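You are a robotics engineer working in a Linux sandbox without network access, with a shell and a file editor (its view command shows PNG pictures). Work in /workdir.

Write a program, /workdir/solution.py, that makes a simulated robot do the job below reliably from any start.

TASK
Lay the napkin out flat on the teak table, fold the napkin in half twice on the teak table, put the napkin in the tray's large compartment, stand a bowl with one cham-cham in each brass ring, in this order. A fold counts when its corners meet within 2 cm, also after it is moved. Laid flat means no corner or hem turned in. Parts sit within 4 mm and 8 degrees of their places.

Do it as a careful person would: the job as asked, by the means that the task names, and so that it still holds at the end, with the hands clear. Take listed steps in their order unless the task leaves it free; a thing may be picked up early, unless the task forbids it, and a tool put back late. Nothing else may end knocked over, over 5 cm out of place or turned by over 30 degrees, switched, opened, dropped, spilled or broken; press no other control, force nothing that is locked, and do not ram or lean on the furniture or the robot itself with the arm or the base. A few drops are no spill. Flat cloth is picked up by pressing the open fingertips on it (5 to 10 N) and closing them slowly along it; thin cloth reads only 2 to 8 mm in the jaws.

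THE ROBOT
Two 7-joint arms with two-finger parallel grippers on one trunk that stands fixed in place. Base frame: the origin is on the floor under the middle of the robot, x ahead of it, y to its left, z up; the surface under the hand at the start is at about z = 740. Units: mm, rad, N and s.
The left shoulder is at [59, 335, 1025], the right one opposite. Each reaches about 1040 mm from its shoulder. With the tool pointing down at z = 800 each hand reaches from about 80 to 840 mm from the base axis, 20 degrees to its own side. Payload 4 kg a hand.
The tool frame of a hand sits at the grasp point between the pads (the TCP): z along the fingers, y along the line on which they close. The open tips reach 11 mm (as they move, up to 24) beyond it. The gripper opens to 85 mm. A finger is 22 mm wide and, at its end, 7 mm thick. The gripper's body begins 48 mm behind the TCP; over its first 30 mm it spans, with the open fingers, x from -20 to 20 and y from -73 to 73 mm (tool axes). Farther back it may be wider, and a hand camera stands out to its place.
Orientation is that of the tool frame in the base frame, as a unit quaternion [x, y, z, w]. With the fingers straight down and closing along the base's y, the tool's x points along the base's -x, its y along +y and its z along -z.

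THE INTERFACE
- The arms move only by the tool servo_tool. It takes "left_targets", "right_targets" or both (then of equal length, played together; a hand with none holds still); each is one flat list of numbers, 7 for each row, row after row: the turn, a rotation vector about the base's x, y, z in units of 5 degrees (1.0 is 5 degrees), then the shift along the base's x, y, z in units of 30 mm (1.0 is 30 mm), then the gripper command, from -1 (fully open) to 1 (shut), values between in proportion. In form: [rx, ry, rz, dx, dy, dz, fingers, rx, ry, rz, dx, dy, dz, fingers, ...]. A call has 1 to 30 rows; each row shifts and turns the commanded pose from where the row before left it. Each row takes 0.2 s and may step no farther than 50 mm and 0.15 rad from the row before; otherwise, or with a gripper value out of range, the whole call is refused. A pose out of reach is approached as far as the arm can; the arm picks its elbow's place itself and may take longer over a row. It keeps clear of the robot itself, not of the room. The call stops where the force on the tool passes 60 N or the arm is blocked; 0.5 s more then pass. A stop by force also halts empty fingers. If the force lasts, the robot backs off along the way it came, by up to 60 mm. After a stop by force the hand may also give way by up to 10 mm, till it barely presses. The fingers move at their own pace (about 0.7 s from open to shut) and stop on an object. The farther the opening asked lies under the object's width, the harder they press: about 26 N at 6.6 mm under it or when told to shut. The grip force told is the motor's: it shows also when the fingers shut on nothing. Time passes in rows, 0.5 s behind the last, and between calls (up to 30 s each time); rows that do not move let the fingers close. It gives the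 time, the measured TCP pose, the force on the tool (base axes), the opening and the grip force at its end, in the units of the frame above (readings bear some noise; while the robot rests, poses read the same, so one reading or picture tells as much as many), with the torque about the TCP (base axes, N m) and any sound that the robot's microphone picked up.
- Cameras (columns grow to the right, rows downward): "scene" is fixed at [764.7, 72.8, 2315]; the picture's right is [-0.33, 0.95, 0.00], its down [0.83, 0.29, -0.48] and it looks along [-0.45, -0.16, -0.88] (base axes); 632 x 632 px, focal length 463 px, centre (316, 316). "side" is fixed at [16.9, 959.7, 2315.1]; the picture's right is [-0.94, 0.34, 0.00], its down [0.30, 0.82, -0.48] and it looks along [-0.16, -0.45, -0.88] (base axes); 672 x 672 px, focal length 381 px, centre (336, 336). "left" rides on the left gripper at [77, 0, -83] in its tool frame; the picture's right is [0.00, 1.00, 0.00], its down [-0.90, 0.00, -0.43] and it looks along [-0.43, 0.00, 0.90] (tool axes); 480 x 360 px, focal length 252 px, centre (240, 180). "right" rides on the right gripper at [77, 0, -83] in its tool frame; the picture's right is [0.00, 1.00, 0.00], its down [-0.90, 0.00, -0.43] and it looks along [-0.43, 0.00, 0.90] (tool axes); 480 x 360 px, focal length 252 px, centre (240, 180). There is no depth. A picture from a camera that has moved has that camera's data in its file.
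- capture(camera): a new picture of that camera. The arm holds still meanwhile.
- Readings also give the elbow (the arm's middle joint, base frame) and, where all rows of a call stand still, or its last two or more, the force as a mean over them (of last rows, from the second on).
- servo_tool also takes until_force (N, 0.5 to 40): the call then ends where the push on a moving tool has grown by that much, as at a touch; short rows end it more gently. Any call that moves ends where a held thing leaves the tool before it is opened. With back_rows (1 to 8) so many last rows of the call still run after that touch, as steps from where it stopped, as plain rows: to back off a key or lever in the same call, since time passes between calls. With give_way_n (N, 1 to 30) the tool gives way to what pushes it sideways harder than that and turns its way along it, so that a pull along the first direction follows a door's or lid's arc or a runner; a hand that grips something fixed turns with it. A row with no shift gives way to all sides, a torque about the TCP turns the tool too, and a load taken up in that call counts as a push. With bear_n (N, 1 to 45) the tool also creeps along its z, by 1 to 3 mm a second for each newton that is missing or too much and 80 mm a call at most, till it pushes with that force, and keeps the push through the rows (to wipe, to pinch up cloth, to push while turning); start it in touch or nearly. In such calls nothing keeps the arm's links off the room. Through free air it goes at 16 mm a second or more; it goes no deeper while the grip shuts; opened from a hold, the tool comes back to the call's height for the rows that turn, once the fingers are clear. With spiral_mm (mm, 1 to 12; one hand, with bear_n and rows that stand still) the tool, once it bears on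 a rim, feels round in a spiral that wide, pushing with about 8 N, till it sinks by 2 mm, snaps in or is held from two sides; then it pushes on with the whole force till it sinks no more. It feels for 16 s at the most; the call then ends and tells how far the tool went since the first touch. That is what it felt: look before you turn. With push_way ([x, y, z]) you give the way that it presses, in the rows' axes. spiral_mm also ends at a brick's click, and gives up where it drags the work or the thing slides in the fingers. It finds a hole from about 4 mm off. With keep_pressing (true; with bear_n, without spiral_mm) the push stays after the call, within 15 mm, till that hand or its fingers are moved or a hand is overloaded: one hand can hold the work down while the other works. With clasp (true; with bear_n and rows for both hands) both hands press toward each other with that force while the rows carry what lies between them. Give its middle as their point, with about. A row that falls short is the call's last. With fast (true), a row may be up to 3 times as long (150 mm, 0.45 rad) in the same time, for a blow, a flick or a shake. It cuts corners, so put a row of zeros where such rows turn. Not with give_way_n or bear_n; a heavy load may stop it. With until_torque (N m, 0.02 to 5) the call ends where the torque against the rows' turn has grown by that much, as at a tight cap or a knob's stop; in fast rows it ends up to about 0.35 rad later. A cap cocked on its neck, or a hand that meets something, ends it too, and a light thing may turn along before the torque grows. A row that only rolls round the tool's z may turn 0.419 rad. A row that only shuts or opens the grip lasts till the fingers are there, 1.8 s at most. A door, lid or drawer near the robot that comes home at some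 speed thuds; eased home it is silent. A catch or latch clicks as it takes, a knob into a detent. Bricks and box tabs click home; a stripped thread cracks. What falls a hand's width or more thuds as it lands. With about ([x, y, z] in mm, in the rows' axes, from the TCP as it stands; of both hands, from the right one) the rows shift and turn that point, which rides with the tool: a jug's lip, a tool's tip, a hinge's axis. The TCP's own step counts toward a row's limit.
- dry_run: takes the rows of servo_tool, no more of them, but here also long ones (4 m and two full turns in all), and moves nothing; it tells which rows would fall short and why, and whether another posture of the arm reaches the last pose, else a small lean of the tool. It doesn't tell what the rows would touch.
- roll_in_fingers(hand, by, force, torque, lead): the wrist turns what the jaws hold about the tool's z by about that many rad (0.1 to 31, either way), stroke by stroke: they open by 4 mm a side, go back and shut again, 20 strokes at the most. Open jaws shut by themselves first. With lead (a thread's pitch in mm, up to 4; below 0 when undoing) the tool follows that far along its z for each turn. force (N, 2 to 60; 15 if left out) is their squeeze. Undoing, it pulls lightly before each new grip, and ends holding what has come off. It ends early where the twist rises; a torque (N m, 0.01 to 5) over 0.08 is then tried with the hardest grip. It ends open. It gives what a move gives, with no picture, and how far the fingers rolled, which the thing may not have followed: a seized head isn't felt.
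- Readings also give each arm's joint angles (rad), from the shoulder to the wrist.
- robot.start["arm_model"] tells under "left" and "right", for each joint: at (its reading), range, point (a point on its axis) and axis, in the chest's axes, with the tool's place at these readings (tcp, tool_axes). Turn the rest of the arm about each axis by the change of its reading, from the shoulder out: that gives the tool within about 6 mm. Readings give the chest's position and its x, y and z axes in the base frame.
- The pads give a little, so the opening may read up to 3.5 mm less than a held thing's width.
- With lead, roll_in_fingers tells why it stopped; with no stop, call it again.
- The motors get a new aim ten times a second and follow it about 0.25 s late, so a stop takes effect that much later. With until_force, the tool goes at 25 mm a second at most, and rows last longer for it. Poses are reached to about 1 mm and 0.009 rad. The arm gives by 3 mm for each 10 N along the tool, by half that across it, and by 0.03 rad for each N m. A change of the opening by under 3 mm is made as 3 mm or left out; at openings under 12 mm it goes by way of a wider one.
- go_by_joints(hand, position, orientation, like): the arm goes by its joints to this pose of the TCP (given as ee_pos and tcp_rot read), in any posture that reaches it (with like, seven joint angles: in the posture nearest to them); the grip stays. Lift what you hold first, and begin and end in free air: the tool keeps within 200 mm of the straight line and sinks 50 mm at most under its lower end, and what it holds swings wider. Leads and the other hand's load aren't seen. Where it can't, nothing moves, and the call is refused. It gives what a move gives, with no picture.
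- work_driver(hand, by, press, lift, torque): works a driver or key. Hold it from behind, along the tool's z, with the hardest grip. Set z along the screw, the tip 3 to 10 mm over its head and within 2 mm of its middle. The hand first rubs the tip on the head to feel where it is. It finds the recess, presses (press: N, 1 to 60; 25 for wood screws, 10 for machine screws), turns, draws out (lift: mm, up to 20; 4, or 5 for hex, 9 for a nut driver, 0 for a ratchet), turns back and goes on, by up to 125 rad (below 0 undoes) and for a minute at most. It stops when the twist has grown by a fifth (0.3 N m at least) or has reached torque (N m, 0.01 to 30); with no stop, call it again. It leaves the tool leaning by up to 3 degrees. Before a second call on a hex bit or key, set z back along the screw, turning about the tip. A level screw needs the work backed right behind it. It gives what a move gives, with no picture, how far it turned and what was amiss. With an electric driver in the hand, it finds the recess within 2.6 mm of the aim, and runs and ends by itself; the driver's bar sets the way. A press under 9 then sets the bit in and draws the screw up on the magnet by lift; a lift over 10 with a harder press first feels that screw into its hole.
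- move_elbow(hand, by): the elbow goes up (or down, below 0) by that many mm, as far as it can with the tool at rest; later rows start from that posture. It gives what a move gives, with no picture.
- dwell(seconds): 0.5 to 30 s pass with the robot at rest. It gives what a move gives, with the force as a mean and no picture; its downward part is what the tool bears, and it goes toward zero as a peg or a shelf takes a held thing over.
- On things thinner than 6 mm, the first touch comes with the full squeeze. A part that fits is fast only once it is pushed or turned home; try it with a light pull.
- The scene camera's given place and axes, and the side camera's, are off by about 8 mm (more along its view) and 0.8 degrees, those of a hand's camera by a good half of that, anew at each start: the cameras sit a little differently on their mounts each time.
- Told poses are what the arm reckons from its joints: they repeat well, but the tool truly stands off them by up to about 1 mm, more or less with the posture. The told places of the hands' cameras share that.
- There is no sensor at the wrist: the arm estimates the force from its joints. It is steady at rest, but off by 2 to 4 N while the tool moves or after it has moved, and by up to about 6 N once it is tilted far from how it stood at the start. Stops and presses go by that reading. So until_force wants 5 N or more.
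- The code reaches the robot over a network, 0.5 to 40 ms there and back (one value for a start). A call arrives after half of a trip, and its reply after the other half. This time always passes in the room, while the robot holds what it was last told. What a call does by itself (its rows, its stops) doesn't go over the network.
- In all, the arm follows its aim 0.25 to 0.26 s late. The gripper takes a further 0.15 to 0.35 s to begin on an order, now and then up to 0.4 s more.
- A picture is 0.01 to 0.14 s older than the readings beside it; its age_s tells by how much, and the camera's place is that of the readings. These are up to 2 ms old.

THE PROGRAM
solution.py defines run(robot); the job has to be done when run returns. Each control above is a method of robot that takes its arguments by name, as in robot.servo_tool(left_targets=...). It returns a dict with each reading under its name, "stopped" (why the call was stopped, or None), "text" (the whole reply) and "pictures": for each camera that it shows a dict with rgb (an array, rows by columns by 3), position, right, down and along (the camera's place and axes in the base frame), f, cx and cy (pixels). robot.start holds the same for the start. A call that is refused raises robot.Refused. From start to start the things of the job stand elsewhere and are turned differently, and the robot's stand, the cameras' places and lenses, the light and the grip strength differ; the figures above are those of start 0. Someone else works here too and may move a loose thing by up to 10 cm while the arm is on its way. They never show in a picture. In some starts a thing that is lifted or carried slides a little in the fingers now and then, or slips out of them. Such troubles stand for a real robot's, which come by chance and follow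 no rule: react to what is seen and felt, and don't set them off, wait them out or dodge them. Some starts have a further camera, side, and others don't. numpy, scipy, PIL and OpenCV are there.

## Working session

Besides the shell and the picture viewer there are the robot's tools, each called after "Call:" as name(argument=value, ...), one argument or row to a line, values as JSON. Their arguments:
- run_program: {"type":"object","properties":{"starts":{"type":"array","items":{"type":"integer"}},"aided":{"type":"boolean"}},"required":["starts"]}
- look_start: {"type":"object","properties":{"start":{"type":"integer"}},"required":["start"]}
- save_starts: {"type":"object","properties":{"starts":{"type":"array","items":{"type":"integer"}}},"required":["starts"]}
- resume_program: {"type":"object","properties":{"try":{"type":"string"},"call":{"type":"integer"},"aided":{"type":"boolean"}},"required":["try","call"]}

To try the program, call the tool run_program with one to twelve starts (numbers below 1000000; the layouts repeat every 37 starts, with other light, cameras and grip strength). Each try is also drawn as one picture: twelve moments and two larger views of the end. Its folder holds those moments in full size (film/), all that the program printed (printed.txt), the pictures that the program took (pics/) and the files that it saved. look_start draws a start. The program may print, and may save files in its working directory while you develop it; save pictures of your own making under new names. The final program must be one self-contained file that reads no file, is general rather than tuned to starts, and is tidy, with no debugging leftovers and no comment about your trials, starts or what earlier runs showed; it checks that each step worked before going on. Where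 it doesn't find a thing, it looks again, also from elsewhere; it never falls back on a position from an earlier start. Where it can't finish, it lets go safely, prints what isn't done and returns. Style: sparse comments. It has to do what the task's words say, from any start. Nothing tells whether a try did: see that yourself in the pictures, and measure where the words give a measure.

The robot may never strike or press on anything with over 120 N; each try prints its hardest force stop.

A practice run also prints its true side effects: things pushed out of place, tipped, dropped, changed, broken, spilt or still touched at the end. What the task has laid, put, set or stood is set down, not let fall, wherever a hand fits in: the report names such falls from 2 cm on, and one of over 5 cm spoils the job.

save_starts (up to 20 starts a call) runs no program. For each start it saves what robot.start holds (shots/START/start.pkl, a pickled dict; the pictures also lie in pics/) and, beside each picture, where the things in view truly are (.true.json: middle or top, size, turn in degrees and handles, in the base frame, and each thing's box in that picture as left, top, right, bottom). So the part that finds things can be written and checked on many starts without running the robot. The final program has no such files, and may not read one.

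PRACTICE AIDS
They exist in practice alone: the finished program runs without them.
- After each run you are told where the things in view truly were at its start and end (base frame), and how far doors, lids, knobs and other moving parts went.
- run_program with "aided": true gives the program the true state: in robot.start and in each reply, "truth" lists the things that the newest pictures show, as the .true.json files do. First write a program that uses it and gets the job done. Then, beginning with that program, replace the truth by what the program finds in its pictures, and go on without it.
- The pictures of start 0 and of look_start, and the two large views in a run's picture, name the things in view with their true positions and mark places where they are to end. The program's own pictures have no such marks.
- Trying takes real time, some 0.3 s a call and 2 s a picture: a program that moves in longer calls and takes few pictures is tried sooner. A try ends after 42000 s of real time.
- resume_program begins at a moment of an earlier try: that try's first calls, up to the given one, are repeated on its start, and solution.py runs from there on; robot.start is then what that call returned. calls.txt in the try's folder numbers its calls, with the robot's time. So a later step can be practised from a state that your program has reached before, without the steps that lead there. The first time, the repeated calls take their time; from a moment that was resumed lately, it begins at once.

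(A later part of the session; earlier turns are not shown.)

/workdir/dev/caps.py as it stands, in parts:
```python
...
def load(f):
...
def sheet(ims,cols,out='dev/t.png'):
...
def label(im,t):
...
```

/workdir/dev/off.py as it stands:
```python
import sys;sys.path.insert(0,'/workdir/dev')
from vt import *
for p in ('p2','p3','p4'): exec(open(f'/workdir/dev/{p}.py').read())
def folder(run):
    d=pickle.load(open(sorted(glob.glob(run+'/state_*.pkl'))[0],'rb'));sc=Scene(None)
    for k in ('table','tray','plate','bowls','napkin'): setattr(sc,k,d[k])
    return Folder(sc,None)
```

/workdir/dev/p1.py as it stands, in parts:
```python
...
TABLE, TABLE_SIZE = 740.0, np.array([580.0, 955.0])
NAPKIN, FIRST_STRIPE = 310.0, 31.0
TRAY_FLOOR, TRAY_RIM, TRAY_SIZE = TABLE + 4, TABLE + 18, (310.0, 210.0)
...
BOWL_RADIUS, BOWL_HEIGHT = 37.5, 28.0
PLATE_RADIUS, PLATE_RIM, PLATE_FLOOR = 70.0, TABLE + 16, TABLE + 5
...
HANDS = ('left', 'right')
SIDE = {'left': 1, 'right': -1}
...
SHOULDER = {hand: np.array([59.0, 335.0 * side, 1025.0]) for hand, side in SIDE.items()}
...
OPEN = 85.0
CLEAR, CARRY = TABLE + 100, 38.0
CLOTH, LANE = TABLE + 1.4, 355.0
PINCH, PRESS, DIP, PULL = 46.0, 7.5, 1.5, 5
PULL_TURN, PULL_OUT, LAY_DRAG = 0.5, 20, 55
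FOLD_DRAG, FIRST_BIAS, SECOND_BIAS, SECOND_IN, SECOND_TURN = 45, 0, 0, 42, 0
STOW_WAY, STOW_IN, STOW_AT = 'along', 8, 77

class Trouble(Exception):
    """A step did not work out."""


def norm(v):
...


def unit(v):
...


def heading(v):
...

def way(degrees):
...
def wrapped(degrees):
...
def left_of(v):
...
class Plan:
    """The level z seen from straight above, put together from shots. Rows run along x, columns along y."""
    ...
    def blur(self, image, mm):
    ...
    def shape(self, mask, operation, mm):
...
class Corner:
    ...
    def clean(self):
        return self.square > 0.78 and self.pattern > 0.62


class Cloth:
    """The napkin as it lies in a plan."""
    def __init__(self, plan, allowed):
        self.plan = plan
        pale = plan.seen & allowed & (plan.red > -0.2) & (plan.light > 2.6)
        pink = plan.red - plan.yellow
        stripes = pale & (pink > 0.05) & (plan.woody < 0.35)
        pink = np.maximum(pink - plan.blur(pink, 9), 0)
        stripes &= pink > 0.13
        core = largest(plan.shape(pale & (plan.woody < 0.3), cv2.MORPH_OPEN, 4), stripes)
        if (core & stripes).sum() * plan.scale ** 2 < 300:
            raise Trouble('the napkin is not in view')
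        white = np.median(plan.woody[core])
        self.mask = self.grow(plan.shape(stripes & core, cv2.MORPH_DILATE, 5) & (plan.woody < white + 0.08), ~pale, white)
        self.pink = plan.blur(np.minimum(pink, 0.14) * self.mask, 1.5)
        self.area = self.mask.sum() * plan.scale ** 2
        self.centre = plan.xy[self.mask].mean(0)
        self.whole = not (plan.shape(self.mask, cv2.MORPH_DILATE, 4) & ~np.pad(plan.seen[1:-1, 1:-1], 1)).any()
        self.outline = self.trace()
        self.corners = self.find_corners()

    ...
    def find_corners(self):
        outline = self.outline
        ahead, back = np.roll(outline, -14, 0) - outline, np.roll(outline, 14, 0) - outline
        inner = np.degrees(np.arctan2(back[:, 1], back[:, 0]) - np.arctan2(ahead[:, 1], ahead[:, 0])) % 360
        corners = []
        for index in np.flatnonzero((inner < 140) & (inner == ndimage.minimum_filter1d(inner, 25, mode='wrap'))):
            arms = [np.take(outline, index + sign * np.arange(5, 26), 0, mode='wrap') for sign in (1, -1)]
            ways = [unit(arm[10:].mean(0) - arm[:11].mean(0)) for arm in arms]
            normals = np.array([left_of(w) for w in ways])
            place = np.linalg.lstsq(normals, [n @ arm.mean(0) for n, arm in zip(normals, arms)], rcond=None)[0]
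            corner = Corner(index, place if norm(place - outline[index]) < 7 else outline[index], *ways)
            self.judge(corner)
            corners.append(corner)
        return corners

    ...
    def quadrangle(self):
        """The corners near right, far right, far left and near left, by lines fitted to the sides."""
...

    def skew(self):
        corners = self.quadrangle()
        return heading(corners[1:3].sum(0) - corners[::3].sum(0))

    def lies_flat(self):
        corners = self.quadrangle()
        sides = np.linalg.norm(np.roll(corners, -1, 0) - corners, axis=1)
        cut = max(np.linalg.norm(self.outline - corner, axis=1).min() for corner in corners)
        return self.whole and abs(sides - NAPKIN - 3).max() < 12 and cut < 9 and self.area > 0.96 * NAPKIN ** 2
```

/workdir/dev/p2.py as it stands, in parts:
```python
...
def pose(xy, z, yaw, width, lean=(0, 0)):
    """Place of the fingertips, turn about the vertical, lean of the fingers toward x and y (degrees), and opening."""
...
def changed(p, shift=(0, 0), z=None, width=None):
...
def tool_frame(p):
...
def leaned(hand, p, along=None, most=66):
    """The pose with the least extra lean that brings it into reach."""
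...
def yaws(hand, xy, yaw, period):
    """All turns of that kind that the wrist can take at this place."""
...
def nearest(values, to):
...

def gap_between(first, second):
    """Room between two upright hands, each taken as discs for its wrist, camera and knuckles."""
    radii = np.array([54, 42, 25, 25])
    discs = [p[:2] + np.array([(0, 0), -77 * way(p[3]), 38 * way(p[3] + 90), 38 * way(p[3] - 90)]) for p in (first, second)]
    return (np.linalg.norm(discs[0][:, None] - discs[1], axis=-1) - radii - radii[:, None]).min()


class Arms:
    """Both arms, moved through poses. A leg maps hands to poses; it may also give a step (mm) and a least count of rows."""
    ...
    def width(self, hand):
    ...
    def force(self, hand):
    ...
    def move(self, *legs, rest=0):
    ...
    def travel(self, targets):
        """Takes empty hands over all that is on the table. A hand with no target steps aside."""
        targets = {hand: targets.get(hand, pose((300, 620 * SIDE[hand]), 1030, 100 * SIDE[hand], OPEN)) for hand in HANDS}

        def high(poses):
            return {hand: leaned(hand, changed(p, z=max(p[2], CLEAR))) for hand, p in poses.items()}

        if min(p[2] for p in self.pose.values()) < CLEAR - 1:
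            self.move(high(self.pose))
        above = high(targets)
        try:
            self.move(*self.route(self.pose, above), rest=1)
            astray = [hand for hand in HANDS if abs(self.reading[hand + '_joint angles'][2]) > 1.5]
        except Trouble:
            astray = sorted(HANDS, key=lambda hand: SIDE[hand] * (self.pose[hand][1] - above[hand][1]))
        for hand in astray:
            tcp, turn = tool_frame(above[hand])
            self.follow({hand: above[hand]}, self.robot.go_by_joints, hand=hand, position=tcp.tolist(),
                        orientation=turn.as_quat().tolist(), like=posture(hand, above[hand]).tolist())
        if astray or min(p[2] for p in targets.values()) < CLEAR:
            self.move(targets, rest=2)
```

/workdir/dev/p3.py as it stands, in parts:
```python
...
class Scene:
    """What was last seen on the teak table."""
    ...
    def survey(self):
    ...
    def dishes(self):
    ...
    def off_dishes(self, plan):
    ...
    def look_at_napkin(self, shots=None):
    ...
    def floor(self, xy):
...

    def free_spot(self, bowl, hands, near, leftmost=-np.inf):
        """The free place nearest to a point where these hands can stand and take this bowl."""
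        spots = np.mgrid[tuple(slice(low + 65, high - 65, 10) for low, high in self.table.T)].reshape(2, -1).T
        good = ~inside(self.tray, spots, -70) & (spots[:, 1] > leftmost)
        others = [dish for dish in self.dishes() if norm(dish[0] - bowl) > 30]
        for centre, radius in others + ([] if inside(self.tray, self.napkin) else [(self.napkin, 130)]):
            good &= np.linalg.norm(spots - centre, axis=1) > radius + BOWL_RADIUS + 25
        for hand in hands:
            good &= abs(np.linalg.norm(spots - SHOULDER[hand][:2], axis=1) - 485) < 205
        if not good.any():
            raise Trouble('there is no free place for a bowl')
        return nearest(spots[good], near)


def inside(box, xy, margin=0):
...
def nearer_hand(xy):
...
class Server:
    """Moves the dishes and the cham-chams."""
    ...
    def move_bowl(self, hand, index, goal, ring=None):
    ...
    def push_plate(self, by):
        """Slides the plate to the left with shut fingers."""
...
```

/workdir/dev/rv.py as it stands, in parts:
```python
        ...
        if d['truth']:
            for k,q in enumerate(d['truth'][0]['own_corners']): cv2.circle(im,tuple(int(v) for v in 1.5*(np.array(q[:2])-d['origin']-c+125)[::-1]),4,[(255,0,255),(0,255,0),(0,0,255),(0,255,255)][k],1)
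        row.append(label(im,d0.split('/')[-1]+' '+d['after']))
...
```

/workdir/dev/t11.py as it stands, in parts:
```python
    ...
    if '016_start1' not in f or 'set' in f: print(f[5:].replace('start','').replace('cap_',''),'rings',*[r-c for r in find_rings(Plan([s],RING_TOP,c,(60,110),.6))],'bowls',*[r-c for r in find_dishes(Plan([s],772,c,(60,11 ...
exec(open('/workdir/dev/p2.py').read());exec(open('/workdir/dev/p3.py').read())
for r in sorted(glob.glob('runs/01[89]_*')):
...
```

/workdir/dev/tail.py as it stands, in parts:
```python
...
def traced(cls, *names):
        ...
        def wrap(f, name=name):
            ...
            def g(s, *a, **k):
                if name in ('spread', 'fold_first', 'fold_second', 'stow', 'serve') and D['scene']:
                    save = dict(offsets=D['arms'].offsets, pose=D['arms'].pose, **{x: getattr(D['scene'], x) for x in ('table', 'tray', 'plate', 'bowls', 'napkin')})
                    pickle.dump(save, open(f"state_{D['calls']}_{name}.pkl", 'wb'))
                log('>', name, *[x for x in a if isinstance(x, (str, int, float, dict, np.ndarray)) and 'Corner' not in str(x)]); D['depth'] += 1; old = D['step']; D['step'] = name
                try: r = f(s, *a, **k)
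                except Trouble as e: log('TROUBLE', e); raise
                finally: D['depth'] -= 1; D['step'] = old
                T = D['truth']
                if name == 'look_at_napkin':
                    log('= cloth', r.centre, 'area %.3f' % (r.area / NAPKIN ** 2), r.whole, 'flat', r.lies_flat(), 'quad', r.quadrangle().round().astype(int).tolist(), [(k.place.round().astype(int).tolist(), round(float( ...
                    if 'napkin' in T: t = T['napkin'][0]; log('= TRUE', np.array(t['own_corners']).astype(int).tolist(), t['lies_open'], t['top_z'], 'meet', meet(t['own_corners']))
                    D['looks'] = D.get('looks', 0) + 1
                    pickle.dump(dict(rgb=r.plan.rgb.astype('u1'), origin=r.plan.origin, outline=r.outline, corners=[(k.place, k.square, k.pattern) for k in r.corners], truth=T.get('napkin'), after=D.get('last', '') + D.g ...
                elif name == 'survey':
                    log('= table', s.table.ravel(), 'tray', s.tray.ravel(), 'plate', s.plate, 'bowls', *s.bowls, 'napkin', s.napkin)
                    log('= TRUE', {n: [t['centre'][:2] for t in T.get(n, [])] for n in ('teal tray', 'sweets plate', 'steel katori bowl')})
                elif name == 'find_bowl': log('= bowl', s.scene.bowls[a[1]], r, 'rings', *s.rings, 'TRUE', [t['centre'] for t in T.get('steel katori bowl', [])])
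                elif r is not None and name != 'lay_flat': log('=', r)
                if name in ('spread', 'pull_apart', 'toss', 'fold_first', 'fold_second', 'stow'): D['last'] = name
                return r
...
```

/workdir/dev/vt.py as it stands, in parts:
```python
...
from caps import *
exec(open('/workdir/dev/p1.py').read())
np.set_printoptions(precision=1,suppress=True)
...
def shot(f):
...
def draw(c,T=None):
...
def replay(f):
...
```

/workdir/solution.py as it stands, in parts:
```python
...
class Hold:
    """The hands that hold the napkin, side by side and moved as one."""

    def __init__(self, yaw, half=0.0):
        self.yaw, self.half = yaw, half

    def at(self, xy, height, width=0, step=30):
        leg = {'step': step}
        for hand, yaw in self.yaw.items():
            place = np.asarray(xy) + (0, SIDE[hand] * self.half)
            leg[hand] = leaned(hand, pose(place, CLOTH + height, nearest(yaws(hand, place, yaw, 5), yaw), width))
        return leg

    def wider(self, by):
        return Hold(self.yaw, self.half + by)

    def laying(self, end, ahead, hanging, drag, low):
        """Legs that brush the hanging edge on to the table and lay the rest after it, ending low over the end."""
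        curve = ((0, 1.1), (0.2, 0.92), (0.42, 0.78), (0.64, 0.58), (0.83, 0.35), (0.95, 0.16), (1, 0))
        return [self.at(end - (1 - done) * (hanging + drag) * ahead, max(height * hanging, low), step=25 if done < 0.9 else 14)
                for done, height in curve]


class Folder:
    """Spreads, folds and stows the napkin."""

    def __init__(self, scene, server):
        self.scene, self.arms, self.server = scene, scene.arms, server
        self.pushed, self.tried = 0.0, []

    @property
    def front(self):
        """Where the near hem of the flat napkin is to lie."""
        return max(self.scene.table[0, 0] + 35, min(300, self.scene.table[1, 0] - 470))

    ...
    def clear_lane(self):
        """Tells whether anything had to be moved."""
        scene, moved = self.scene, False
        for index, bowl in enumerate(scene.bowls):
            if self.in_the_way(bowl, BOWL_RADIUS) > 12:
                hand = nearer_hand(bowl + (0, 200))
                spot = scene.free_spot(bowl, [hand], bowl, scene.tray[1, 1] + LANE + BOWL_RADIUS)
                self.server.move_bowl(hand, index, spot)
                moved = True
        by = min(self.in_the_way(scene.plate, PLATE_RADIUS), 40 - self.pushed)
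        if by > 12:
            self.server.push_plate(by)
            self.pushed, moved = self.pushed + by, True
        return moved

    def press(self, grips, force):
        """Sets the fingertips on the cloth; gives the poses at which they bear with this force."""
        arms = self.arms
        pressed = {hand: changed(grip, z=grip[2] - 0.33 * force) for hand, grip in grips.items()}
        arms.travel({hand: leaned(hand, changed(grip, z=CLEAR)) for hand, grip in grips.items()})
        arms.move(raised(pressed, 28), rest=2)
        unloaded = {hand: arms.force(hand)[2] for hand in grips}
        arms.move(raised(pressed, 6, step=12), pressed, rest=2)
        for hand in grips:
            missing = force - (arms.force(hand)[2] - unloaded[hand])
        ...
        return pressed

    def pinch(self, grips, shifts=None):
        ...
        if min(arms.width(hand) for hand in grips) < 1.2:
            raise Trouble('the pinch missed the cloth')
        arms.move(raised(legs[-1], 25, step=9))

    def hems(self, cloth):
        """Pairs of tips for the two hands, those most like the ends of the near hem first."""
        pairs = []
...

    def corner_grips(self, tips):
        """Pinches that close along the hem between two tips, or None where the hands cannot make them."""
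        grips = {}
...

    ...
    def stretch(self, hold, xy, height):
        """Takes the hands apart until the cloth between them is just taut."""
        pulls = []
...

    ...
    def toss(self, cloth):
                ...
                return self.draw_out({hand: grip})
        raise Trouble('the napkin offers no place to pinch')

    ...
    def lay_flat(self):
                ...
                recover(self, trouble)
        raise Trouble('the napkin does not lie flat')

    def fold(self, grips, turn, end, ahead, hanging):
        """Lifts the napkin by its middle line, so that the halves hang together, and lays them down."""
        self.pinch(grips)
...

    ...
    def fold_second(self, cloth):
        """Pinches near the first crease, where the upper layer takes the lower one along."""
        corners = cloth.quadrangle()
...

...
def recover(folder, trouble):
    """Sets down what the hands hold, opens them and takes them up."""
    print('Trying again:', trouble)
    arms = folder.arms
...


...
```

```bash
cd /workdir && cp dev/p4.py dev/p4_028.py && cat > dev/p4.py <<'EOF'


# ---------------------------------------------------------------- the napkin

def raised(poses, by, width=None, **pace):
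    return dict({hand: changed(p, z=p[2] + by, width=width) for hand, p in poses.items()}, **pace)


def upright(hand, p, most):
    """The pose, leaning only so that both fingertips stay equally high, with their lowest edge at its height."""
    p = leaned(hand, p, way(p[3]), most)
    return changed(p, z=p[2] + FINGER / 2 * abs(tool_frame(p)[1].as_matrix()[2, 0]))


class Hold:
    """The hands that hold the napkin, side by side and moved as one."""

    def __init__(self, yaw, half=0.0, turn=0.0):
        self.yaw, self.half, self.turn = yaw, half, turn

    def but(self, wider=0.0, turn=0.0):
        return Hold(self.yaw, self.half + wider, self.turn + turn)

    def at(self, xy, height, width=0, step=30):
        leg = {'step': step}
        for hand, yaw in self.yaw.items():
            place = np.asarray(xy) + SIDE[hand] * self.half * way(90 + self.turn)
            p = pose(place, CLOTH + height, nearest(yaws(hand, place, yaw + self.turn, 5), yaw + self.turn), width)
            leg[hand] = leaned(hand, p)
            if height < 20:
                leg[hand][2] += np.sin(np.radians(norm(leg[hand][4:6]))) * (FINGER / 2 + width / 2)
                with contextlib.suppress(Trouble):
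                    leg[hand] = upright(hand, p, 32)
        return leg

    def laying(self, end, ahead, hanging, drag):
        """Legs that brush the hanging edge on to the table and lay the rest after it, ending low over the end."""
        curve = ((0, 1.1), (0.2, 0.92), (0.42, 0.78), (0.64, 0.58), (0.83, 0.35), (0.95, 0.16), (1, 0))
        return [self.at(end - (1 - done) * (hanging + drag) * ahead, max(height * hanging, 14), step=25 if done < 0.9 else 14)
                for done, height in curve]


def holding(grips, turn=0.0):
    half = norm(grips['left'][:2] - grips['right'][:2]) / 2 if len(grips) == 2 else 0
    return Hold({hand: grip[3] + turn for hand, grip in grips.items()}, half)


class Folder:
    """Spreads, folds and stows the napkin."""

    def __init__(self, scene, server):
        self.scene, self.arms, self.server = scene, scene.arms, server
        self.pushed, self.pulls, self.misses = 0.0, 0, 0

    @property
    def front(self):
        """Where the near hem of the flat napkin is to lie."""
        return max(self.scene.table[0, 0] + 35, min(300, self.scene.table[1, 0] - 470))

    def room(self, centre, radius):
        """How wide a lane a dish leaves for the napkin beside the tray."""
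        beside = self.front - 40 - radius < centre[0] < self.front + NAPKIN + 60 + radius
        return centre[1] - radius - self.scene.tray[1, 1] if beside else np.inf

    @property
    def lane(self):
        return self.scene.tray[1, 1] + min(LANE + 25, *(self.room(*dish) for dish in self.scene.dishes())) / 2

    @property
    def compartment(self):
        low, high = self.scene.tray
        return np.array([high[0] - (high[1] - low[1]) / 2, (low[1] + high[1]) / 2])

    def clear_lane(self):
        """Tells whether anything had to be moved."""
        scene, moved = self.scene, False
        for index, bowl in enumerate(scene.bowls):
            if self.room(bowl, BOWL_RADIUS) < LANE - 12:
                hand = nearer_hand(bowl + (0, 200))
                spot = scene.free_spot(bowl, [hand], bowl, scene.tray[1, 1] + LANE + 15 + BOWL_RADIUS)
                self.server.move_bowl(hand, index, spot)
                moved = True
        by = min(LANE - self.room(scene.plate, PLATE_RADIUS), 40 - self.pushed)
        if by > 12:
            self.server.push_plate(by)
            self.pushed, moved = self.pushed + by, True
        return moved

    def grip(self, hand, spot, yaw, width, most=20):
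        """A pose with both fingertips on the cloth, clear of the dishes and the tray's walls."""
        tips = [spot + side * (width / 2 + 4) * way(yaw + 90) for side in (1, -1)]
        if not all(self.scene.free(tip, 11) for tip in tips) or not any(abs(turn - yaw) < 1 for turn in yaws(hand, spot, yaw, 360)):
            raise Trouble('the fingers have no room')
        return upright(hand, pose(spot, CLOTH + self.scene.floor(spot) - TABLE, yaw, width), most)

    def single_grip(self, spot, closing, width, goal):
        """A pinch for the hand that best reaches both it and the goal."""
        hand = min(HANDS, key=lambda hand: max(norm(place - SHOULDER[hand][:2]) for place in (spot, goal)))
        return {hand: self.grip(hand, spot, nearest(yaws(hand, spot, heading(closing) + 90, 180), 180 * SIDE[hand]), width)}

    def press(self, grips, force):
        """Sets the fingertips on the cloth; gives the poses at which they bear with this force."""
        arms = self.arms
        pressed = {hand: changed(grip, z=grip[2] - 0.33 * force) for hand, grip in grips.items()}
        arms.travel({hand: leaned(hand, changed(grip, z=CLEAR)) for hand, grip in grips.items()})
        arms.move(raised(pressed, 28), rest=2)
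        unloaded = {hand: arms.force(hand)[2] for hand in grips}
        arms.move(raised(pressed, 6, step=12), pressed, rest=2)
        for hand in grips:
            missing = force - (arms.force(hand)[2] - unloaded[hand])
            pressed[hand] = changed(pressed[hand], z=pressed[hand][2] - np.clip(0.3 * missing, -4, 2) * (abs(missing) > 2))
        return pressed

    def pinch(self, grips, still=None, least=1.2):
        """Presses the open fingertips on the cloth and closes them along it. Still tells on which side a tip stays put."""
        arms, pressed = self.arms, self.press(grips, PRESS)
        opening = max(grip[6] for grip in grips.values())
        legs = [{hand: changed(p, done * opening / 2 * still[hand] if still else 0, width=(1 - done) * opening)
                 for hand, p in pressed.items()} for done in np.linspace(0, 1, int(opening / 6.5) + 1)]
        arms.move(*legs, rest=2)
        for _ in range(3):
            if max(arms.width(hand) for hand in grips) > 3.2:
                arms.move(legs[-1], rest=2)
        arms.move(raised(legs[-1], 8, step=8), rest=1)
        if min(arms.width(hand) for hand in grips) < least:
            raise Trouble('the pinch missed the cloth')
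        arms.move(raised(legs[-1], 25, step=9))

    def check_hold(self, hold):
        if min(self.arms.width(hand) for hand in hold.yaw) < 0.6:
            raise Trouble('the napkin has slipped out')

    def hems(self, cloth):
        """Pairs of tips for the two hands, those most like the ends of the near hem first."""
        pairs = []
        for first, second in itertools.permutations(cloth.corners, 2):
            chord, arc = first.place - second.place, (second.index - first.index) % len(cloth.outline)
            if 110 < norm(chord) < NAPKIN + 25 and chord[1] > 0.2 * norm(chord) and arc < 0.55 * len(cloth.outline):
                cost = abs(arc - NAPKIN) / 150 + 0.8 * (1 - unit(chord)[1]) + 0.001 * (first.place + second.place)[0]
                pairs.append((cost - first.likeness - second.likeness, {'left': first, 'right': second}))
        return [tips for _, tips in sorted(pairs, key=lambda pair: pair[0])]

    def corner_grips(self, tips):
        """Pinches that close along the hem between two tips, or None where the hands cannot make them."""
        square = heading(tips['left'].place - tips['right'].place) - 90
        for most in (40, 25):
            grips = {}
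            with contextlib.suppress(Trouble):
                for hand, tip in tips.items():
                    own = heading(tip.inward) + 45 * SIDE[hand]
                    spot = tip.place + 14 * way(own) + FIRST_STRIPE * way(own - 90 * SIDE[hand])
                    askew = wrapped(own - square)
                    if abs(askew) > most + 20:
                        raise Trouble('a tip points the wrong way')
                    grips[hand] = self.grip(hand, spot, square + np.clip(askew, -most, most) + 180 * SIDE[hand], PINCH)
                if gap_between(*grips.values()) > 30:
                    return grips

    def pulling(self, tips):
        """Where shut fingers start and end that slide two tips apart, or None where the hands cannot do it."""
        scene, starts, ends = self.scene, {}, {}
        along = unit(unit(tips['left'].place - tips['right'].place) + (0, 0.5))
        half = (NAPKIN / 2 - 12) * along
        middle = (tips['left'].place + tips['right'].place) / 2 + 12 * left_of(along)
        middle = np.array([np.clip(middle[0], scene.table[0, 0] + 40 + abs(half[0]), self.front + 220),
                           np.clip(middle[1], self.lane - 145 + half[1], self.lane + 145 - half[1])])
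        with contextlib.suppress(Trouble):
            for hand, tip in tips.items():
                spots = [tip.place + depth * tip.inward for depth in (14, 24, 34, 44)]
                spot = next((spot for spot in spots if scene.free(spot, 16)), spots[0])
                turn = wrapped(heading(along) - 90 - 45 * SIDE[hand] - heading(tip.inward))
                end = middle + SIDE[hand] * half + spot - spots[0]
                yaw = nearest(yaws(hand, end, heading(tip.inward) + turn + 90, 180), 210 * SIDE[hand])
                starts[hand] = self.grip(hand, spot, nearest(yaws(hand, spot, yaw - turn, 5), yaw - turn), 0, 14)
                ends[hand] = self.grip(hand, end, yaw, 0, 14)
            if gap_between(*starts.values()) > 8:
                return starts, ends

    def pull_apart(self, starts, ends):
        pressed = self.press(starts, 6)
        ends = {hand: changed(ends[hand], z=ends[hand][2] + pressed[hand][2] - starts[hand][2]) for hand in HANDS}
        self.arms.move(pressed, dict(ends, step=9), {}, raised(ends, 30, step=15))

    def stretch(self, hold, xy, height):
        """Takes the hands apart until the cloth between them is just taut."""
        pulls = []
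        while hold.half < NAPKIN / 2 - 8:
            hold = hold.but(wider=4)
            self.arms.move(hold.at(xy, height))
            self.check_hold(hold)
            pulls.append((self.arms.force('right') - self.arms.force('left'))[:2] @ way(90 + hold.turn) / 2)
            tension = pulls[-1] - min(2.5, np.median(pulls[:-1] or [2.5]))
            if tension > 2.3:
                return hold.but(wider=(0.6 - tension) / 1.2)
        return hold

    def spreading(self, hold):
        """Legs that lay the hanging napkin out, its held hem leading, and then draw the corners out of the pinches."""
        ahead = way(180 + hold.turn)
        end = np.array([self.front + NAPKIN / 2, self.lane]) + (NAPKIN / 2 - 14) * ahead
        return [*hold.laying(end, ahead, NAPKIN - 25, 30 if hold.turn else 55), hold.at(end, -1.5, step=7), {},
                *(hold.but(wider=width / 2).at(end, -1.5, width) for width in range(7, 43, 7)), {}, {},
                hold.but(wider=26).at(end, -1.5, 42, step=4), {}, hold.but(wider=26).at(end, 60, 42)]

    def spread(self, grips, turn):
        """Hangs the napkin up by two tips and lays it out. Turned, it lies with a side hem toward the robot."""
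        yaw = {hand: 180 * side for hand, side in SIDE.items()}
        try:
            self.spreading(Hold(yaw, 135, turn))
        except Trouble:
            turn = 0
        self.pinch(grips, {hand: way(grip[3] + 90 * SIDE[hand]) for hand, grip in grips.items()})
        left, right = (self.arms.pose[hand][:2] for hand in HANDS)
        hold = Hold(yaw, np.clip(norm(left - right) / 2 - 6, 75, 93), turn)
        here, left_to_turn = (left + right) / 2, wrapped(turn - heading(left - right) + 90)
        top = np.array([self.front + NAPKIN / 2, self.lane]) + (100 if turn else 195) * way(turn)
        self.arms.move(*(hold.but(turn=(done - 1) * left_to_turn).at(here + done * (top - here), height, step=34)
                         for done, height in ((0.3, 150), (0.65, 260), (1, NAPKIN + 20))))
        self.arms.move(*self.spreading(self.stretch(hold, top, NAPKIN + 20)))

    def toss(self, cloth):
        """Lifts the napkin with one hand and draws it out, so that it lies in a new way."""
        tips = sorted(cloth.corners, key=lambda tip: -tip.likeness)
        places = [(tip.place + 32 * tip.inward, tip.inward) for tip in tips] + [(cloth.centre, way(0)), (cloth.centre, way(90))]
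        grips = []
        for spot, closing in places:
            with contextlib.suppress(Trouble):
                grips.append(self.single_grip(spot, closing, PINCH, spot))
        if not grips:
            raise Trouble('the napkin offers no place to pinch')
        grips = grips[self.misses // 2 % len(grips)]
        self.pinch(grips)
        self.draw_out(holding(grips))

    def draw_out(self, hold):
        end = np.array([self.front + 330, self.lane])
        self.arms.move(hold.at(end - (250, 0), 200), *hold.laying(end, way(0), 340, -50))
        self.arms.move(hold.at(end, 14, 40), {}, {}, hold.at(end + (20, 0), 60, 40))

    def let_go(self):
        """Lays down cloth that is still held up."""
        arms = self.arms
        grips = {hand: p for hand, p in arms.pose.items() if p[6] < 1 and arms.width(hand) > 0.6}
        if grips and min(p[2] for p in grips.values()) > CLOTH + 40:
            for hand in set(HANDS) - set(grips):
                arms.move({hand: aside(hand)})
            self.draw_out(Hold({hand: 180 * SIDE[hand] for hand in grips}, min(holding(grips).half, 110)))

    def open_up(self, cloth):
        """Takes one step toward a flat napkin. A hem hangs straight below a true corner, and the next hang is by that hem."""
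        for tips in self.hems(cloth)[:4] if self.misses < 2 and not cloth.measures(NAPKIN / 2, NAPKIN / 2, 45) else ():
            grips, pull = self.corner_grips(tips), self.pulling(tips)
            heaped = cloth.area < 0.5 * NAPKIN ** 2 and norm(tips['left'].place - tips['right'].place) < 280
            if pull and self.pulls < (heaped if grips else 2):
                self.pulls += 1
                return self.pull_apart(*pull)
            if grips:
                self.pulls, better = 0, max(HANDS, key=lambda hand: tips[hand].likeness)
                return self.spread(grips, 0 if all(tip.clean for tip in tips.values()) else 90 * SIDE[better])
        self.pulls = 0
        self.toss(cloth)

    def attempt(self, step, cloth):
        """Takes a step, recovers if need be, and looks at what came of it."""
        try:
            step(cloth)
            self.misses = 0
        except Trouble as trouble:
            self.misses += 1
            recover(self, trouble)
        return self.scene.look_at_napkin()

    def lay_flat(self):
        self.scene.survey()
        cloth = self.scene.look_at_napkin(None if self.clear_lane() else self.scene.shots[-2:])
        for _ in range(12):
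            off = cloth.centre - (self.front + NAPKIN / 2, self.lane)
            if cloth.lies_flat() and off[0] < 50 and abs(off[1]) < 40 and abs(cloth.skew()) < 20 and self.misses < 3:
                return cloth
            cloth = self.attempt(self.open_up, cloth)
            if self.clear_lane():
                cloth = self.scene.look_at_napkin()
        raise Trouble('the napkin does not lie flat')

    def fold(self, grips, turn, end, ahead, hanging, least):
        """Lifts the napkin by its middle line, so that the halves hang together, and lays them down."""
        self.pinch(grips, least=least)
        hold = holding(grips, turn)
        here = np.mean([grip[:2] for grip in grips.values()], 0)
        self.scene.napkin = end - NAPKIN / 4 * ahead
        self.arms.move(hold.at(here, hanging + 22, step=20), hold.at(end - (hanging + 45) * ahead, hanging + 22, step=20),
                       *hold.laying(end, ahead, hanging, 45))
        self.arms.move(dict(hold.at(end + 12 * ahead, 14, 24), rows=2), {}, {}, hold.at(end + 43 * ahead, 13, 24, step=12),
                       hold.at(end + 43 * ahead, 60, 24))

    def fold_first(self, cloth):
        near_right, far_right, far_left, near_left = cloth.quadrangle()
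        along = unit(far_right + far_left - near_right - near_left)
        middles = {'left': (near_left + far_left) / 2, 'right': (near_right + far_right) / 2}
        grips = {}
        for hand, side in SIDE.items():
            yaw = heading(along) + 90 * side
            spot = cloth.stripe(middles[hand] - 15 * way(yaw), along)
            grips[hand] = self.grip(hand, spot + FIRST_BIAS * along, yaw, PINCH)
        self.fold(grips, -heading(along), np.array([max(self.compartment[0] - 70, self.front), self.lane]), way(180), 132, 1.2)

    def fold_second(self, cloth):
        """Pinches near the first crease, where the upper layer takes the lower one along."""
        corners = cloth.quadrangle()
        ahead = unit(corners[:2].sum(0) - corners[2:].sum(0))
        inset = SECOND_IN - 5 * self.misses
        spot = cloth.stripe(corners[::3].mean(0) + inset * left_of(ahead), ahead) + SECOND_BIAS * ahead
        end = np.array([self.compartment[0] - NAPKIN / 4 + inset, self.scene.tray[1, 1] + 80])
        grips = self.single_grip(spot, ahead, PINCH, end)
        self.fold(grips, SECOND_TURN - 90 - heading(ahead), end, way(SECOND_TURN - 90), 165, TWO_LAYERS if self.misses < 2 else 1.2)

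    def stow(self, cloth):
        """Scoops up the second crease and draws the napkin over the rim into the large compartment."""
        corners = cloth.quadrangle()
        crease = unit(corners[1] - corners[0])
        end = self.compartment + (STOW_AT - NAPKIN / 4, -62)
        (hand, grip), = self.single_grip(corners[0] + STOW_AT * crease + 12 * left_of(crease), left_of(crease), 40, end).items()
        grips = {hand: grip + (0, 0, 0.5, 0, *(7 * left_of(crease)), 0)}
        self.pinch(grips, {hand: left_of(crease)})
        hold = holding(grips, -heading(crease))
        self.scene.napkin = self.compartment
        self.arms.move(hold.at((end[0], self.scene.tray[1, 1]), 42, step=12), hold.at(end + (0, 40), 36, step=16), hold.at(end, 14, step=10))
        self.arms.move(dict(hold.at(end - (0, 10), 14, 24), rows=2), {}, {}, hold.at(end - (0, 24), 20, 24, step=8),
                       hold.at(end - (0, 40), 26, 24, step=8), hold.at(end - (0, 40), 70, 24))

    def stowed(self, cloth):
        return cloth.measures(NAPKIN / 2, NAPKIN / 2, 30) and abs(cloth.outline - self.compartment).max() < 106

    def fold_and_stow(self):
        cloth = self.lay_flat()
        states = (Cloth.lies_flat, lambda cloth: cloth.measures(NAPKIN / 2, NAPKIN, 16),
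                  lambda cloth: cloth.measures(NAPKIN / 2, NAPKIN / 2, 22), self.stowed)
        for step, before, after in zip((self.fold_first, self.fold_second, self.stow), states, states[1:]):
            for _ in range(3):
                cloth = self.attempt(step, cloth)
                if after(cloth) or not before(cloth):
                    break
            if not after(cloth):
                raise Trouble('the napkin does not lie as it should')


def recover(folder, trouble):
    """Sets down what the hands hold and opens them."""
    print('Trying again:', trouble)
    arms = folder.arms
    for step in (folder.server.put_back, folder.let_go):
        with contextlib.suppress(Trouble):
            step()
    for hand in HANDS:
        with contextlib.suppress(Trouble):
            p = arms.pose[hand]
            if p[6] < OPEN:
                arms.move({hand: changed(p, z=p[2] + 3, width=min(OPEN, max(p[6], arms.width(hand) + 12, 34))), 'rows': 2}, rest=2)


def run(robot):
    scene = Scene(Arms(robot))
    server = Server(scene)
    folder = Folder(scene, server)
    for job, tries, name in ((folder.fold_and_stow, TRIES, 'the napkin is not folded twice and in the tray'),
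                             (server.serve, 8, 'the bowls are not in the rings with a cham-cham each')):
        for _ in range(tries):
            try:
                job()
                break
            except Trouble as trouble:
                recover(folder, trouble)
        else:
            print('Not done:', name)
    with contextlib.suppress(Trouble):
        scene.arms.travel({})
EOF
python3 - <<'EOF'
s=open('/workdir/dev/p1.py').read()
a=s.index("PINCH, PRESS, DIP"); b=s.index("\n\n\nclass Trouble")
s=s[:a]+"FINGER, PINCH, PRESS, TWO_LAYERS = 22.0, 46.0, 7.5, 2.25\nFIRST_BIAS, SECOND_BIAS, SECOND_IN, SECOND_TURN, STOW_AT, TRIES = 0, -3, 30, -8, 68, 4"+s[b:]
s=s.replace('''        return self.square > 0.78 and self.pattern > 0.62
''','''        return self.square > 0.7 and self.pattern > 0.64

    @property
    def likeness(self):
        return self.square + max(self.pattern, 0)
''')
s=s.replace('''        corners = []
        for index in np.flatnonzero((inner < 140) & (inner == ndimage.minimum_filter1d(inner, 25, mode='wrap'))):
''','''        tips = list(np.flatnonzero((inner < 140) & (inner == ndimage.minimum_filter1d(inner, 25, mode='wrap'))))
        for farthest in np.argmax(outline @ way(np.arange(45, 360, 90)), 0):
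            if all(norm(outline[farthest] - outline[tip]) > 40 for tip in tips):
                tips.append(farthest)
        corners = []
        for index in tips:
''')
s=s.replace('''    def skew(self):''','''    def stripe(self, point, across):
        """The middle of the stripe that runs past a point, or the point itself where none shows."""
        offsets = np.arange(-20, 21)
        band = point + offsets[:, None, None] * across + np.arange(-8, 13, 2)[:, None] * left_of(across) * np.sign(
            (self.centre - point) @ left_of(across))
        profile = ndimage.gaussian_filter1d(np.median(self.plan.at(self.pink, band), 1), 2)
        return point + offsets[np.argmax(profile)] * across * (np.ptp(profile) > 0.025)

    def measures(self, short, long, spare):
        """Whether the napkin fills a rectangle of this size and stands out by no more than so much."""
        sides = np.sort(cv2.minAreaRect(self.outline.astype(np.float32))[1]) - (short, long)
        return self.whole and sides.min() > -10 and sides.max() < spare and self.area > 0.92 * short * long

    def skew(self):''')
open('/workdir/dev/p1.py','w').write(s)
s=open('/workdir/dev/p2.py').read()
s=s.replace("targets.get(hand, pose((300, 620 * SIDE[hand]), 1030, 100 * SIDE[hand], OPEN))","targets.get(hand, aside(hand))")
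s=s.replace('''def gap_between(''','''def aside(hand):
    return leaned(hand, pose((300, 620 * SIDE[hand]), 1030, 100 * SIDE[hand], OPEN))


def gap_between(''')
open('/workdir/dev/p2.py','w').write(s)
EOF
python3 - <<'EOF'
exec(open('/workdir/dev/off.py').read())
for f in sorted(glob.glob('runs/02[01]*/cloth_*.pkl')):
    d=pickle.load(open(f,'rb'))
    if d['truth'] and d['truth'][0]['lies_open']>0.87:
        c,_=replay(f);q=c.quadrangle();sides=np.linalg.norm(np.roll(q,-1,0)-q,axis=1)
        T=np.array(d['truth'][0]['own_corners'])[:,:2]
        print(f[5:-4],d['truth'][0]['lies_open'],c.lies_flat(),sides.round(),'cut',np.round([np.linalg.norm(c.outline-k,axis=1).min() for k in q]),'area %.3f'%(c.area/NAPKIN**2),'in',np.round([np.linalg.norm(T-k,axis=1).min() for k in q]))
EOF
```

```text
020_start22/cloth_04 0.9 False [309. 314. 270. 314.] cut [2. 5. 5. 9.] area 0.949 in [ 3.  4.  9. 20.]
020_start22/cloth_05 0.95 False [316. 315. 289. 321.] cut [ 6.  4.  5. 10.] area 1.002 in [ 6.  4.  9. 18.]
020_start22/cloth_06 0.89 False [313. 315. 261. 321.] cut [11.  3.  5. 12.] area 0.940 in [11.  3. 10. 26.]
020_start27/cloth_04 0.88 False [288. 314. 264. 314.] cut [1. 1. 3. 4.] area 0.907 in [ 3.  4.  5. 10.]
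020_start3/cloth_04 0.92 False [314. 313. 267. 322.] cut [9. 2. 2. 1.] area 0.959 in [10.  5.  3.  5.]
020_start3/cloth_06 0.9 False [313. 318. 259. 316.] cut [10.  4.  3.  1.] area 0.940 in [10.  4.  4.  3.]
020_start50/cloth_04 0.94 False [300. 316. 297. 309.] cut [ 3.  2.  3. 13.] area 0.979 in [ 7.  1.  2. 20.]
020_start50/cloth_05 0.91 False [270. 318. 310. 302.] cut [8. 0. 6. 9.] area 0.943 in [13.  1.  4. 16.]
020_start50/cloth_06 0.93 False [290. 317. 309. 305.] cut [ 1.  2.  6. 11.] area 0.972 in [ 5.  1.  4. 16.]
020_start6/cloth_04 1.0 True [311. 306. 315. 312.] cut [1. 1. 2. 3.] area 1.012 in [6. 4. 2. 2.]
021_start41/cloth_04 0.97 True [308. 312. 308. 311.] cut [2. 3. 3. 3.] area 1.004 in [1. 2. 4. 1.]
021_start43/cloth_03 0.89 False [278. 275. 298. 286.] cut [ 3.  2. 11.  8.] area 0.846 in [16. 21. 12. 16.]
021_start43/cloth_04 0.9 False [283. 277. 301. 287.] cut [ 3.  1. 11.  6.] area 0.861 in [14. 21. 11. 17.]
021_start43/cloth_05 0.94 False [267. 297. 310. 297.] cut [13.  1. 10.  5.] area 0.894 in [ 7. 23.  9.  4.]
021_start43/cloth_06 0.95 False [268. 297. 315. 298.] cut [12.  0. 11.  3.] area 0.904 in [ 5. 23.  9.  0.]
021_start47/cloth_03 0.9 False [278. 302. 306. 313.] cut [5. 1. 5. 7.] area 0.937 in [4. 8. 4. 8.]
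021_start51/cloth_06 0.96 False [309. 314. 307. 313.] cut [ 4. 10.  5.  3.] area 1.002 in [ 2. 13.  6.  4.]
021_start54/cloth_05 0.97 False [313. 311. 306. 313.] cut [ 3.  4. 10.  2.] area 1.010 in [ 2.  2. 12.  7.]
021_start54/cloth_06 0.97 True [315. 310. 305. 316.] cut [3. 5. 8. 4.] area 1.012 in [ 2.  2. 10.  8.]
021_start77/cloth_05 0.97 False [313. 311. 301. 317.] cut [8. 4. 5. 1.] area 1.006 in [11.  4.  8.  2.]
021_start87/cloth_03 0.95 False [300. 306. 310. 317.] cut [3. 2. 6. 4.] area 0.993 in [0. 4. 6. 7.]
021_start87/cloth_04 0.97 True [302. 314. 312. 315.] cut [2. 1. 7. 4.] area 1.012 in [5. 3. 7. 7.]
```

```bash
cd /workdir && python3 - <<'EOF'
s=open('/workdir/dev/p1.py').read()
a=s.index("    def lies_flat(self):")
s=s[:a]+'''    def lies_flat(self):
        tips = [min(self.corners, key=lambda tip: norm(tip.place - corner)) for corner in self.quadrangle()]
        sides = np.array([norm(tips[k].place - tips[k - 1].place) for k in range(4)])
        diagonals = [norm(tips[k].place - tips[k + 2].place) for k in range(2)]
        return (self.whole and self.area > 0.98 * NAPKIN ** 2 and abs(sides - NAPKIN - 2).max() < 12
                and np.ptp(diagonals) < 30 and min(tip.square for tip in tips) > 0.68)
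'''
open('/workdir/dev/p1.py','w').write(s)
s=open('/workdir/dev/p3.py').read()
s=s.replace('''    def free_spot(''','''    def free(self, xy, margin):
        """Whether a place is this far from the table's edges, the dishes and the tray's walls."""
        low, high = self.tray
        compartment = np.array([(high[0] - TRAY_SIZE[1], low[1]), high])
        return (inside(self.table, xy, margin) and all(norm(xy - centre) > radius + margin for centre, radius in self.dishes())
                and (not inside(self.tray, xy, -margin) or inside(compartment, xy, margin + 6)))

    def free_spot(''')
open('/workdir/dev/p3.py','w').write(s)
EOF
python3 - <<'EOF'
exec(open('/workdir/dev/off.py').read())
for f in sorted(glob.glob('runs/02[01]*/cloth_*.pkl')):
    d=pickle.load(open(f,'rb'))
    if d['truth'] and d['truth'][0]['lies_open']>0.925:
        c,_=replay(f);tips=[min(c.corners, key=lambda tip: norm(tip.place - corner)) for corner in c.quadrangle()]
        print(f[5:-4],d['truth'][0]['lies_open'],c.lies_flat(),[round(norm(tips[k].place - tips[k - 1].place)) for k in range(4)],[round(t.square*100) for t in tips],[round(norm(tips[k].place - tips[k+2].place)) for k in range(2)])
sh=[shot(f)[0] for f in sorted(glob.glob('runs/021_start64/cap_00[23]*'))]
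fo=folder('runs/021_start64');plan=Plan(sh,CLOTH,(440,-250),200,1.);c=Cloth(plan,fo.scene.off_dishes(plan))
g=lambda a,lo,hi:np.clip((a-lo)/(hi-lo)*255,0,255).astype('u1')
pink=plan.red-plan.yellow;pk=np.maximum(pink-plan.blur(pink,9),0)
sheet([draw(c),g(plan.woody,0,.6),g(pk,0,.3),g(plan.light,3,5.5)],4)
EOF
```

```text
020_start22/cloth_05 0.95 False [319, 311, 315, 272] [88, 94, 92, 48] [447, 413]
020_start50/cloth_04 0.94 False [298, 305, 317, 310] [92, 97, 97, 94] [442, 427]
020_start50/cloth_06 0.93 False [300, 289, 316, 307] [98, 98, 95, 94] [434, 423]
020_start6/cloth_04 1.0 True [313, 311, 308, 315] [100, 98, 97, 98] [446, 436]
021_start41/cloth_04 0.97 True [310, 308, 314, 308] [99, 95, 91, 91] [442, 434]
021_start43/cloth_05 0.94 False [276, 275, 291, 303] [57, 100, 81, 86] [395, 413]
021_start43/cloth_06 0.95 False [279, 279, 288, 308] [58, 96, 84, 94] [398, 417]
021_start51/cloth_06 0.96 False [311, 298, 314, 301] [79, 90, 99, 96] [441, 424]
021_start54/cloth_05 0.97 True [312, 310, 302, 311] [91, 88, 85, 97] [435, 437]
021_start54/cloth_06 0.97 True [309, 311, 302, 310] [74, 83, 87, 100] [434, 436]
021_start77/cloth_05 0.97 True [309, 311, 308, 303] [88, 93, 84, 100] [432, 439]
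021_start87/cloth_03 0.95 True [310, 302, 302, 311] [90, 99, 86, 98] [425, 441]
021_start87/cloth_04 0.97 True [308, 308, 309, 314] [85, 97, 84, 98] [429, 447]
```

View /workdir/dev/t.png

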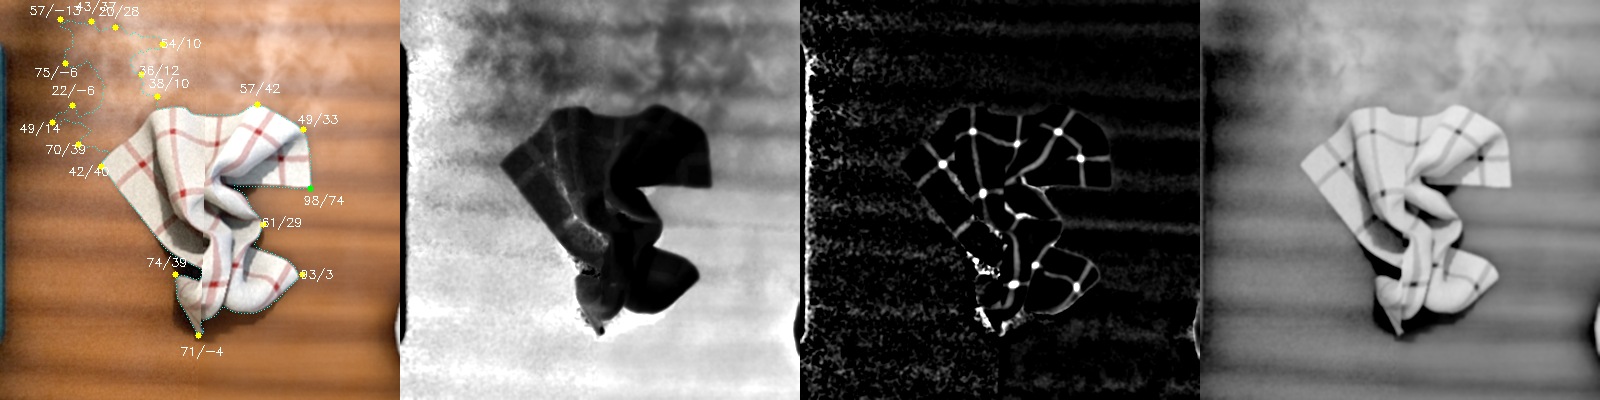

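```bash
cd /workdir && python3 - <<'EOF'
s=open('/workdir/dev/p1.py').read()
s=s.replace("        stripes &= pink > 0.13\n","        stripes = plan.shape(stripes & (pink > 0.11), cv2.MORPH_OPEN, 1.5)\n")
open('/workdir/dev/p1.py','w').write(s)
EOF
cat > dev/t14.py <<'EOF'
exec(open('/workdir/dev/off.py').read())
ims=[];n=0
for f in sorted(glob.glob('runs/0[12]*/cloth_*.pkl'))+sorted(glob.glob('runs/0[3-9]*/cloth_*.pkl')):
    try: c,d=replay(f)
    except Trouble as e: print(f,e);continue
    n+=1
    a=cv2.contourArea(d['outline'].astype('f'));from scipy.spatial import cKDTree as K
    h=max(K(c.outline).query(d['outline'])[0].max(),K(d['outline']).query(c.outline)[0].max())
    if h>8: print(f,round(a),c.area,round(h));ims.append(label(cv2.resize(draw(c),(300,300),interpolation=cv2.INTER_AREA),f[5:-4]))
print(n);sheet(ims[:24],6)
EOF
python3 dev/t14.py
```

```text
runs/018_start13/cloth_06.pkl 27311 27379.0 25
runs/019_start39/cloth_01.pkl 23793 24030.0 13
runs/019_start58/cloth_01.pkl 21056 18552.0 35
runs/019_start62/cloth_01.pkl 11523 24888.0 94
runs/020_start22/cloth_06.pkl 89810 90320.0 9
runs/020_start50/cloth_08.pkl the napkin is not in view
runs/020_start6/cloth_01.pkl 25638 25452.0 26
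runs/020_start8/cloth_01.pkl 24134 24236.0 32
runs/020_start8/cloth_02.pkl the napkin is not in view
runs/021_start38/cloth_01.pkl 21792 19772.0 39
runs/021_start41/cloth_01.pkl 22826 21951.0 34
runs/021_start42/cloth_01.pkl 25377 25855.0 30
runs/021_start45/cloth_02.pkl the napkin is not in view
runs/021_start51/cloth_01.pkl the napkin is not in view
runs/021_start54/cloth_01.pkl 21300 17516.0 44
runs/021_start64/cloth_01.pkl 33333 27512.0 115
runs/021_start77/cloth_02.pkl 41803 41989.0 38
runs/022_start77/cloth_02.pkl the napkin is not in view
runs/023_start77/cloth_02.pkl the napkin is not in view
runs/026_start77/cloth_03.pkl 35166 35474.0 8
runs/027_start77/cloth_03.pkl 40421 40673.0 15
runs/028_start77/cloth_03.pkl 47736 48146.0 15
193
```

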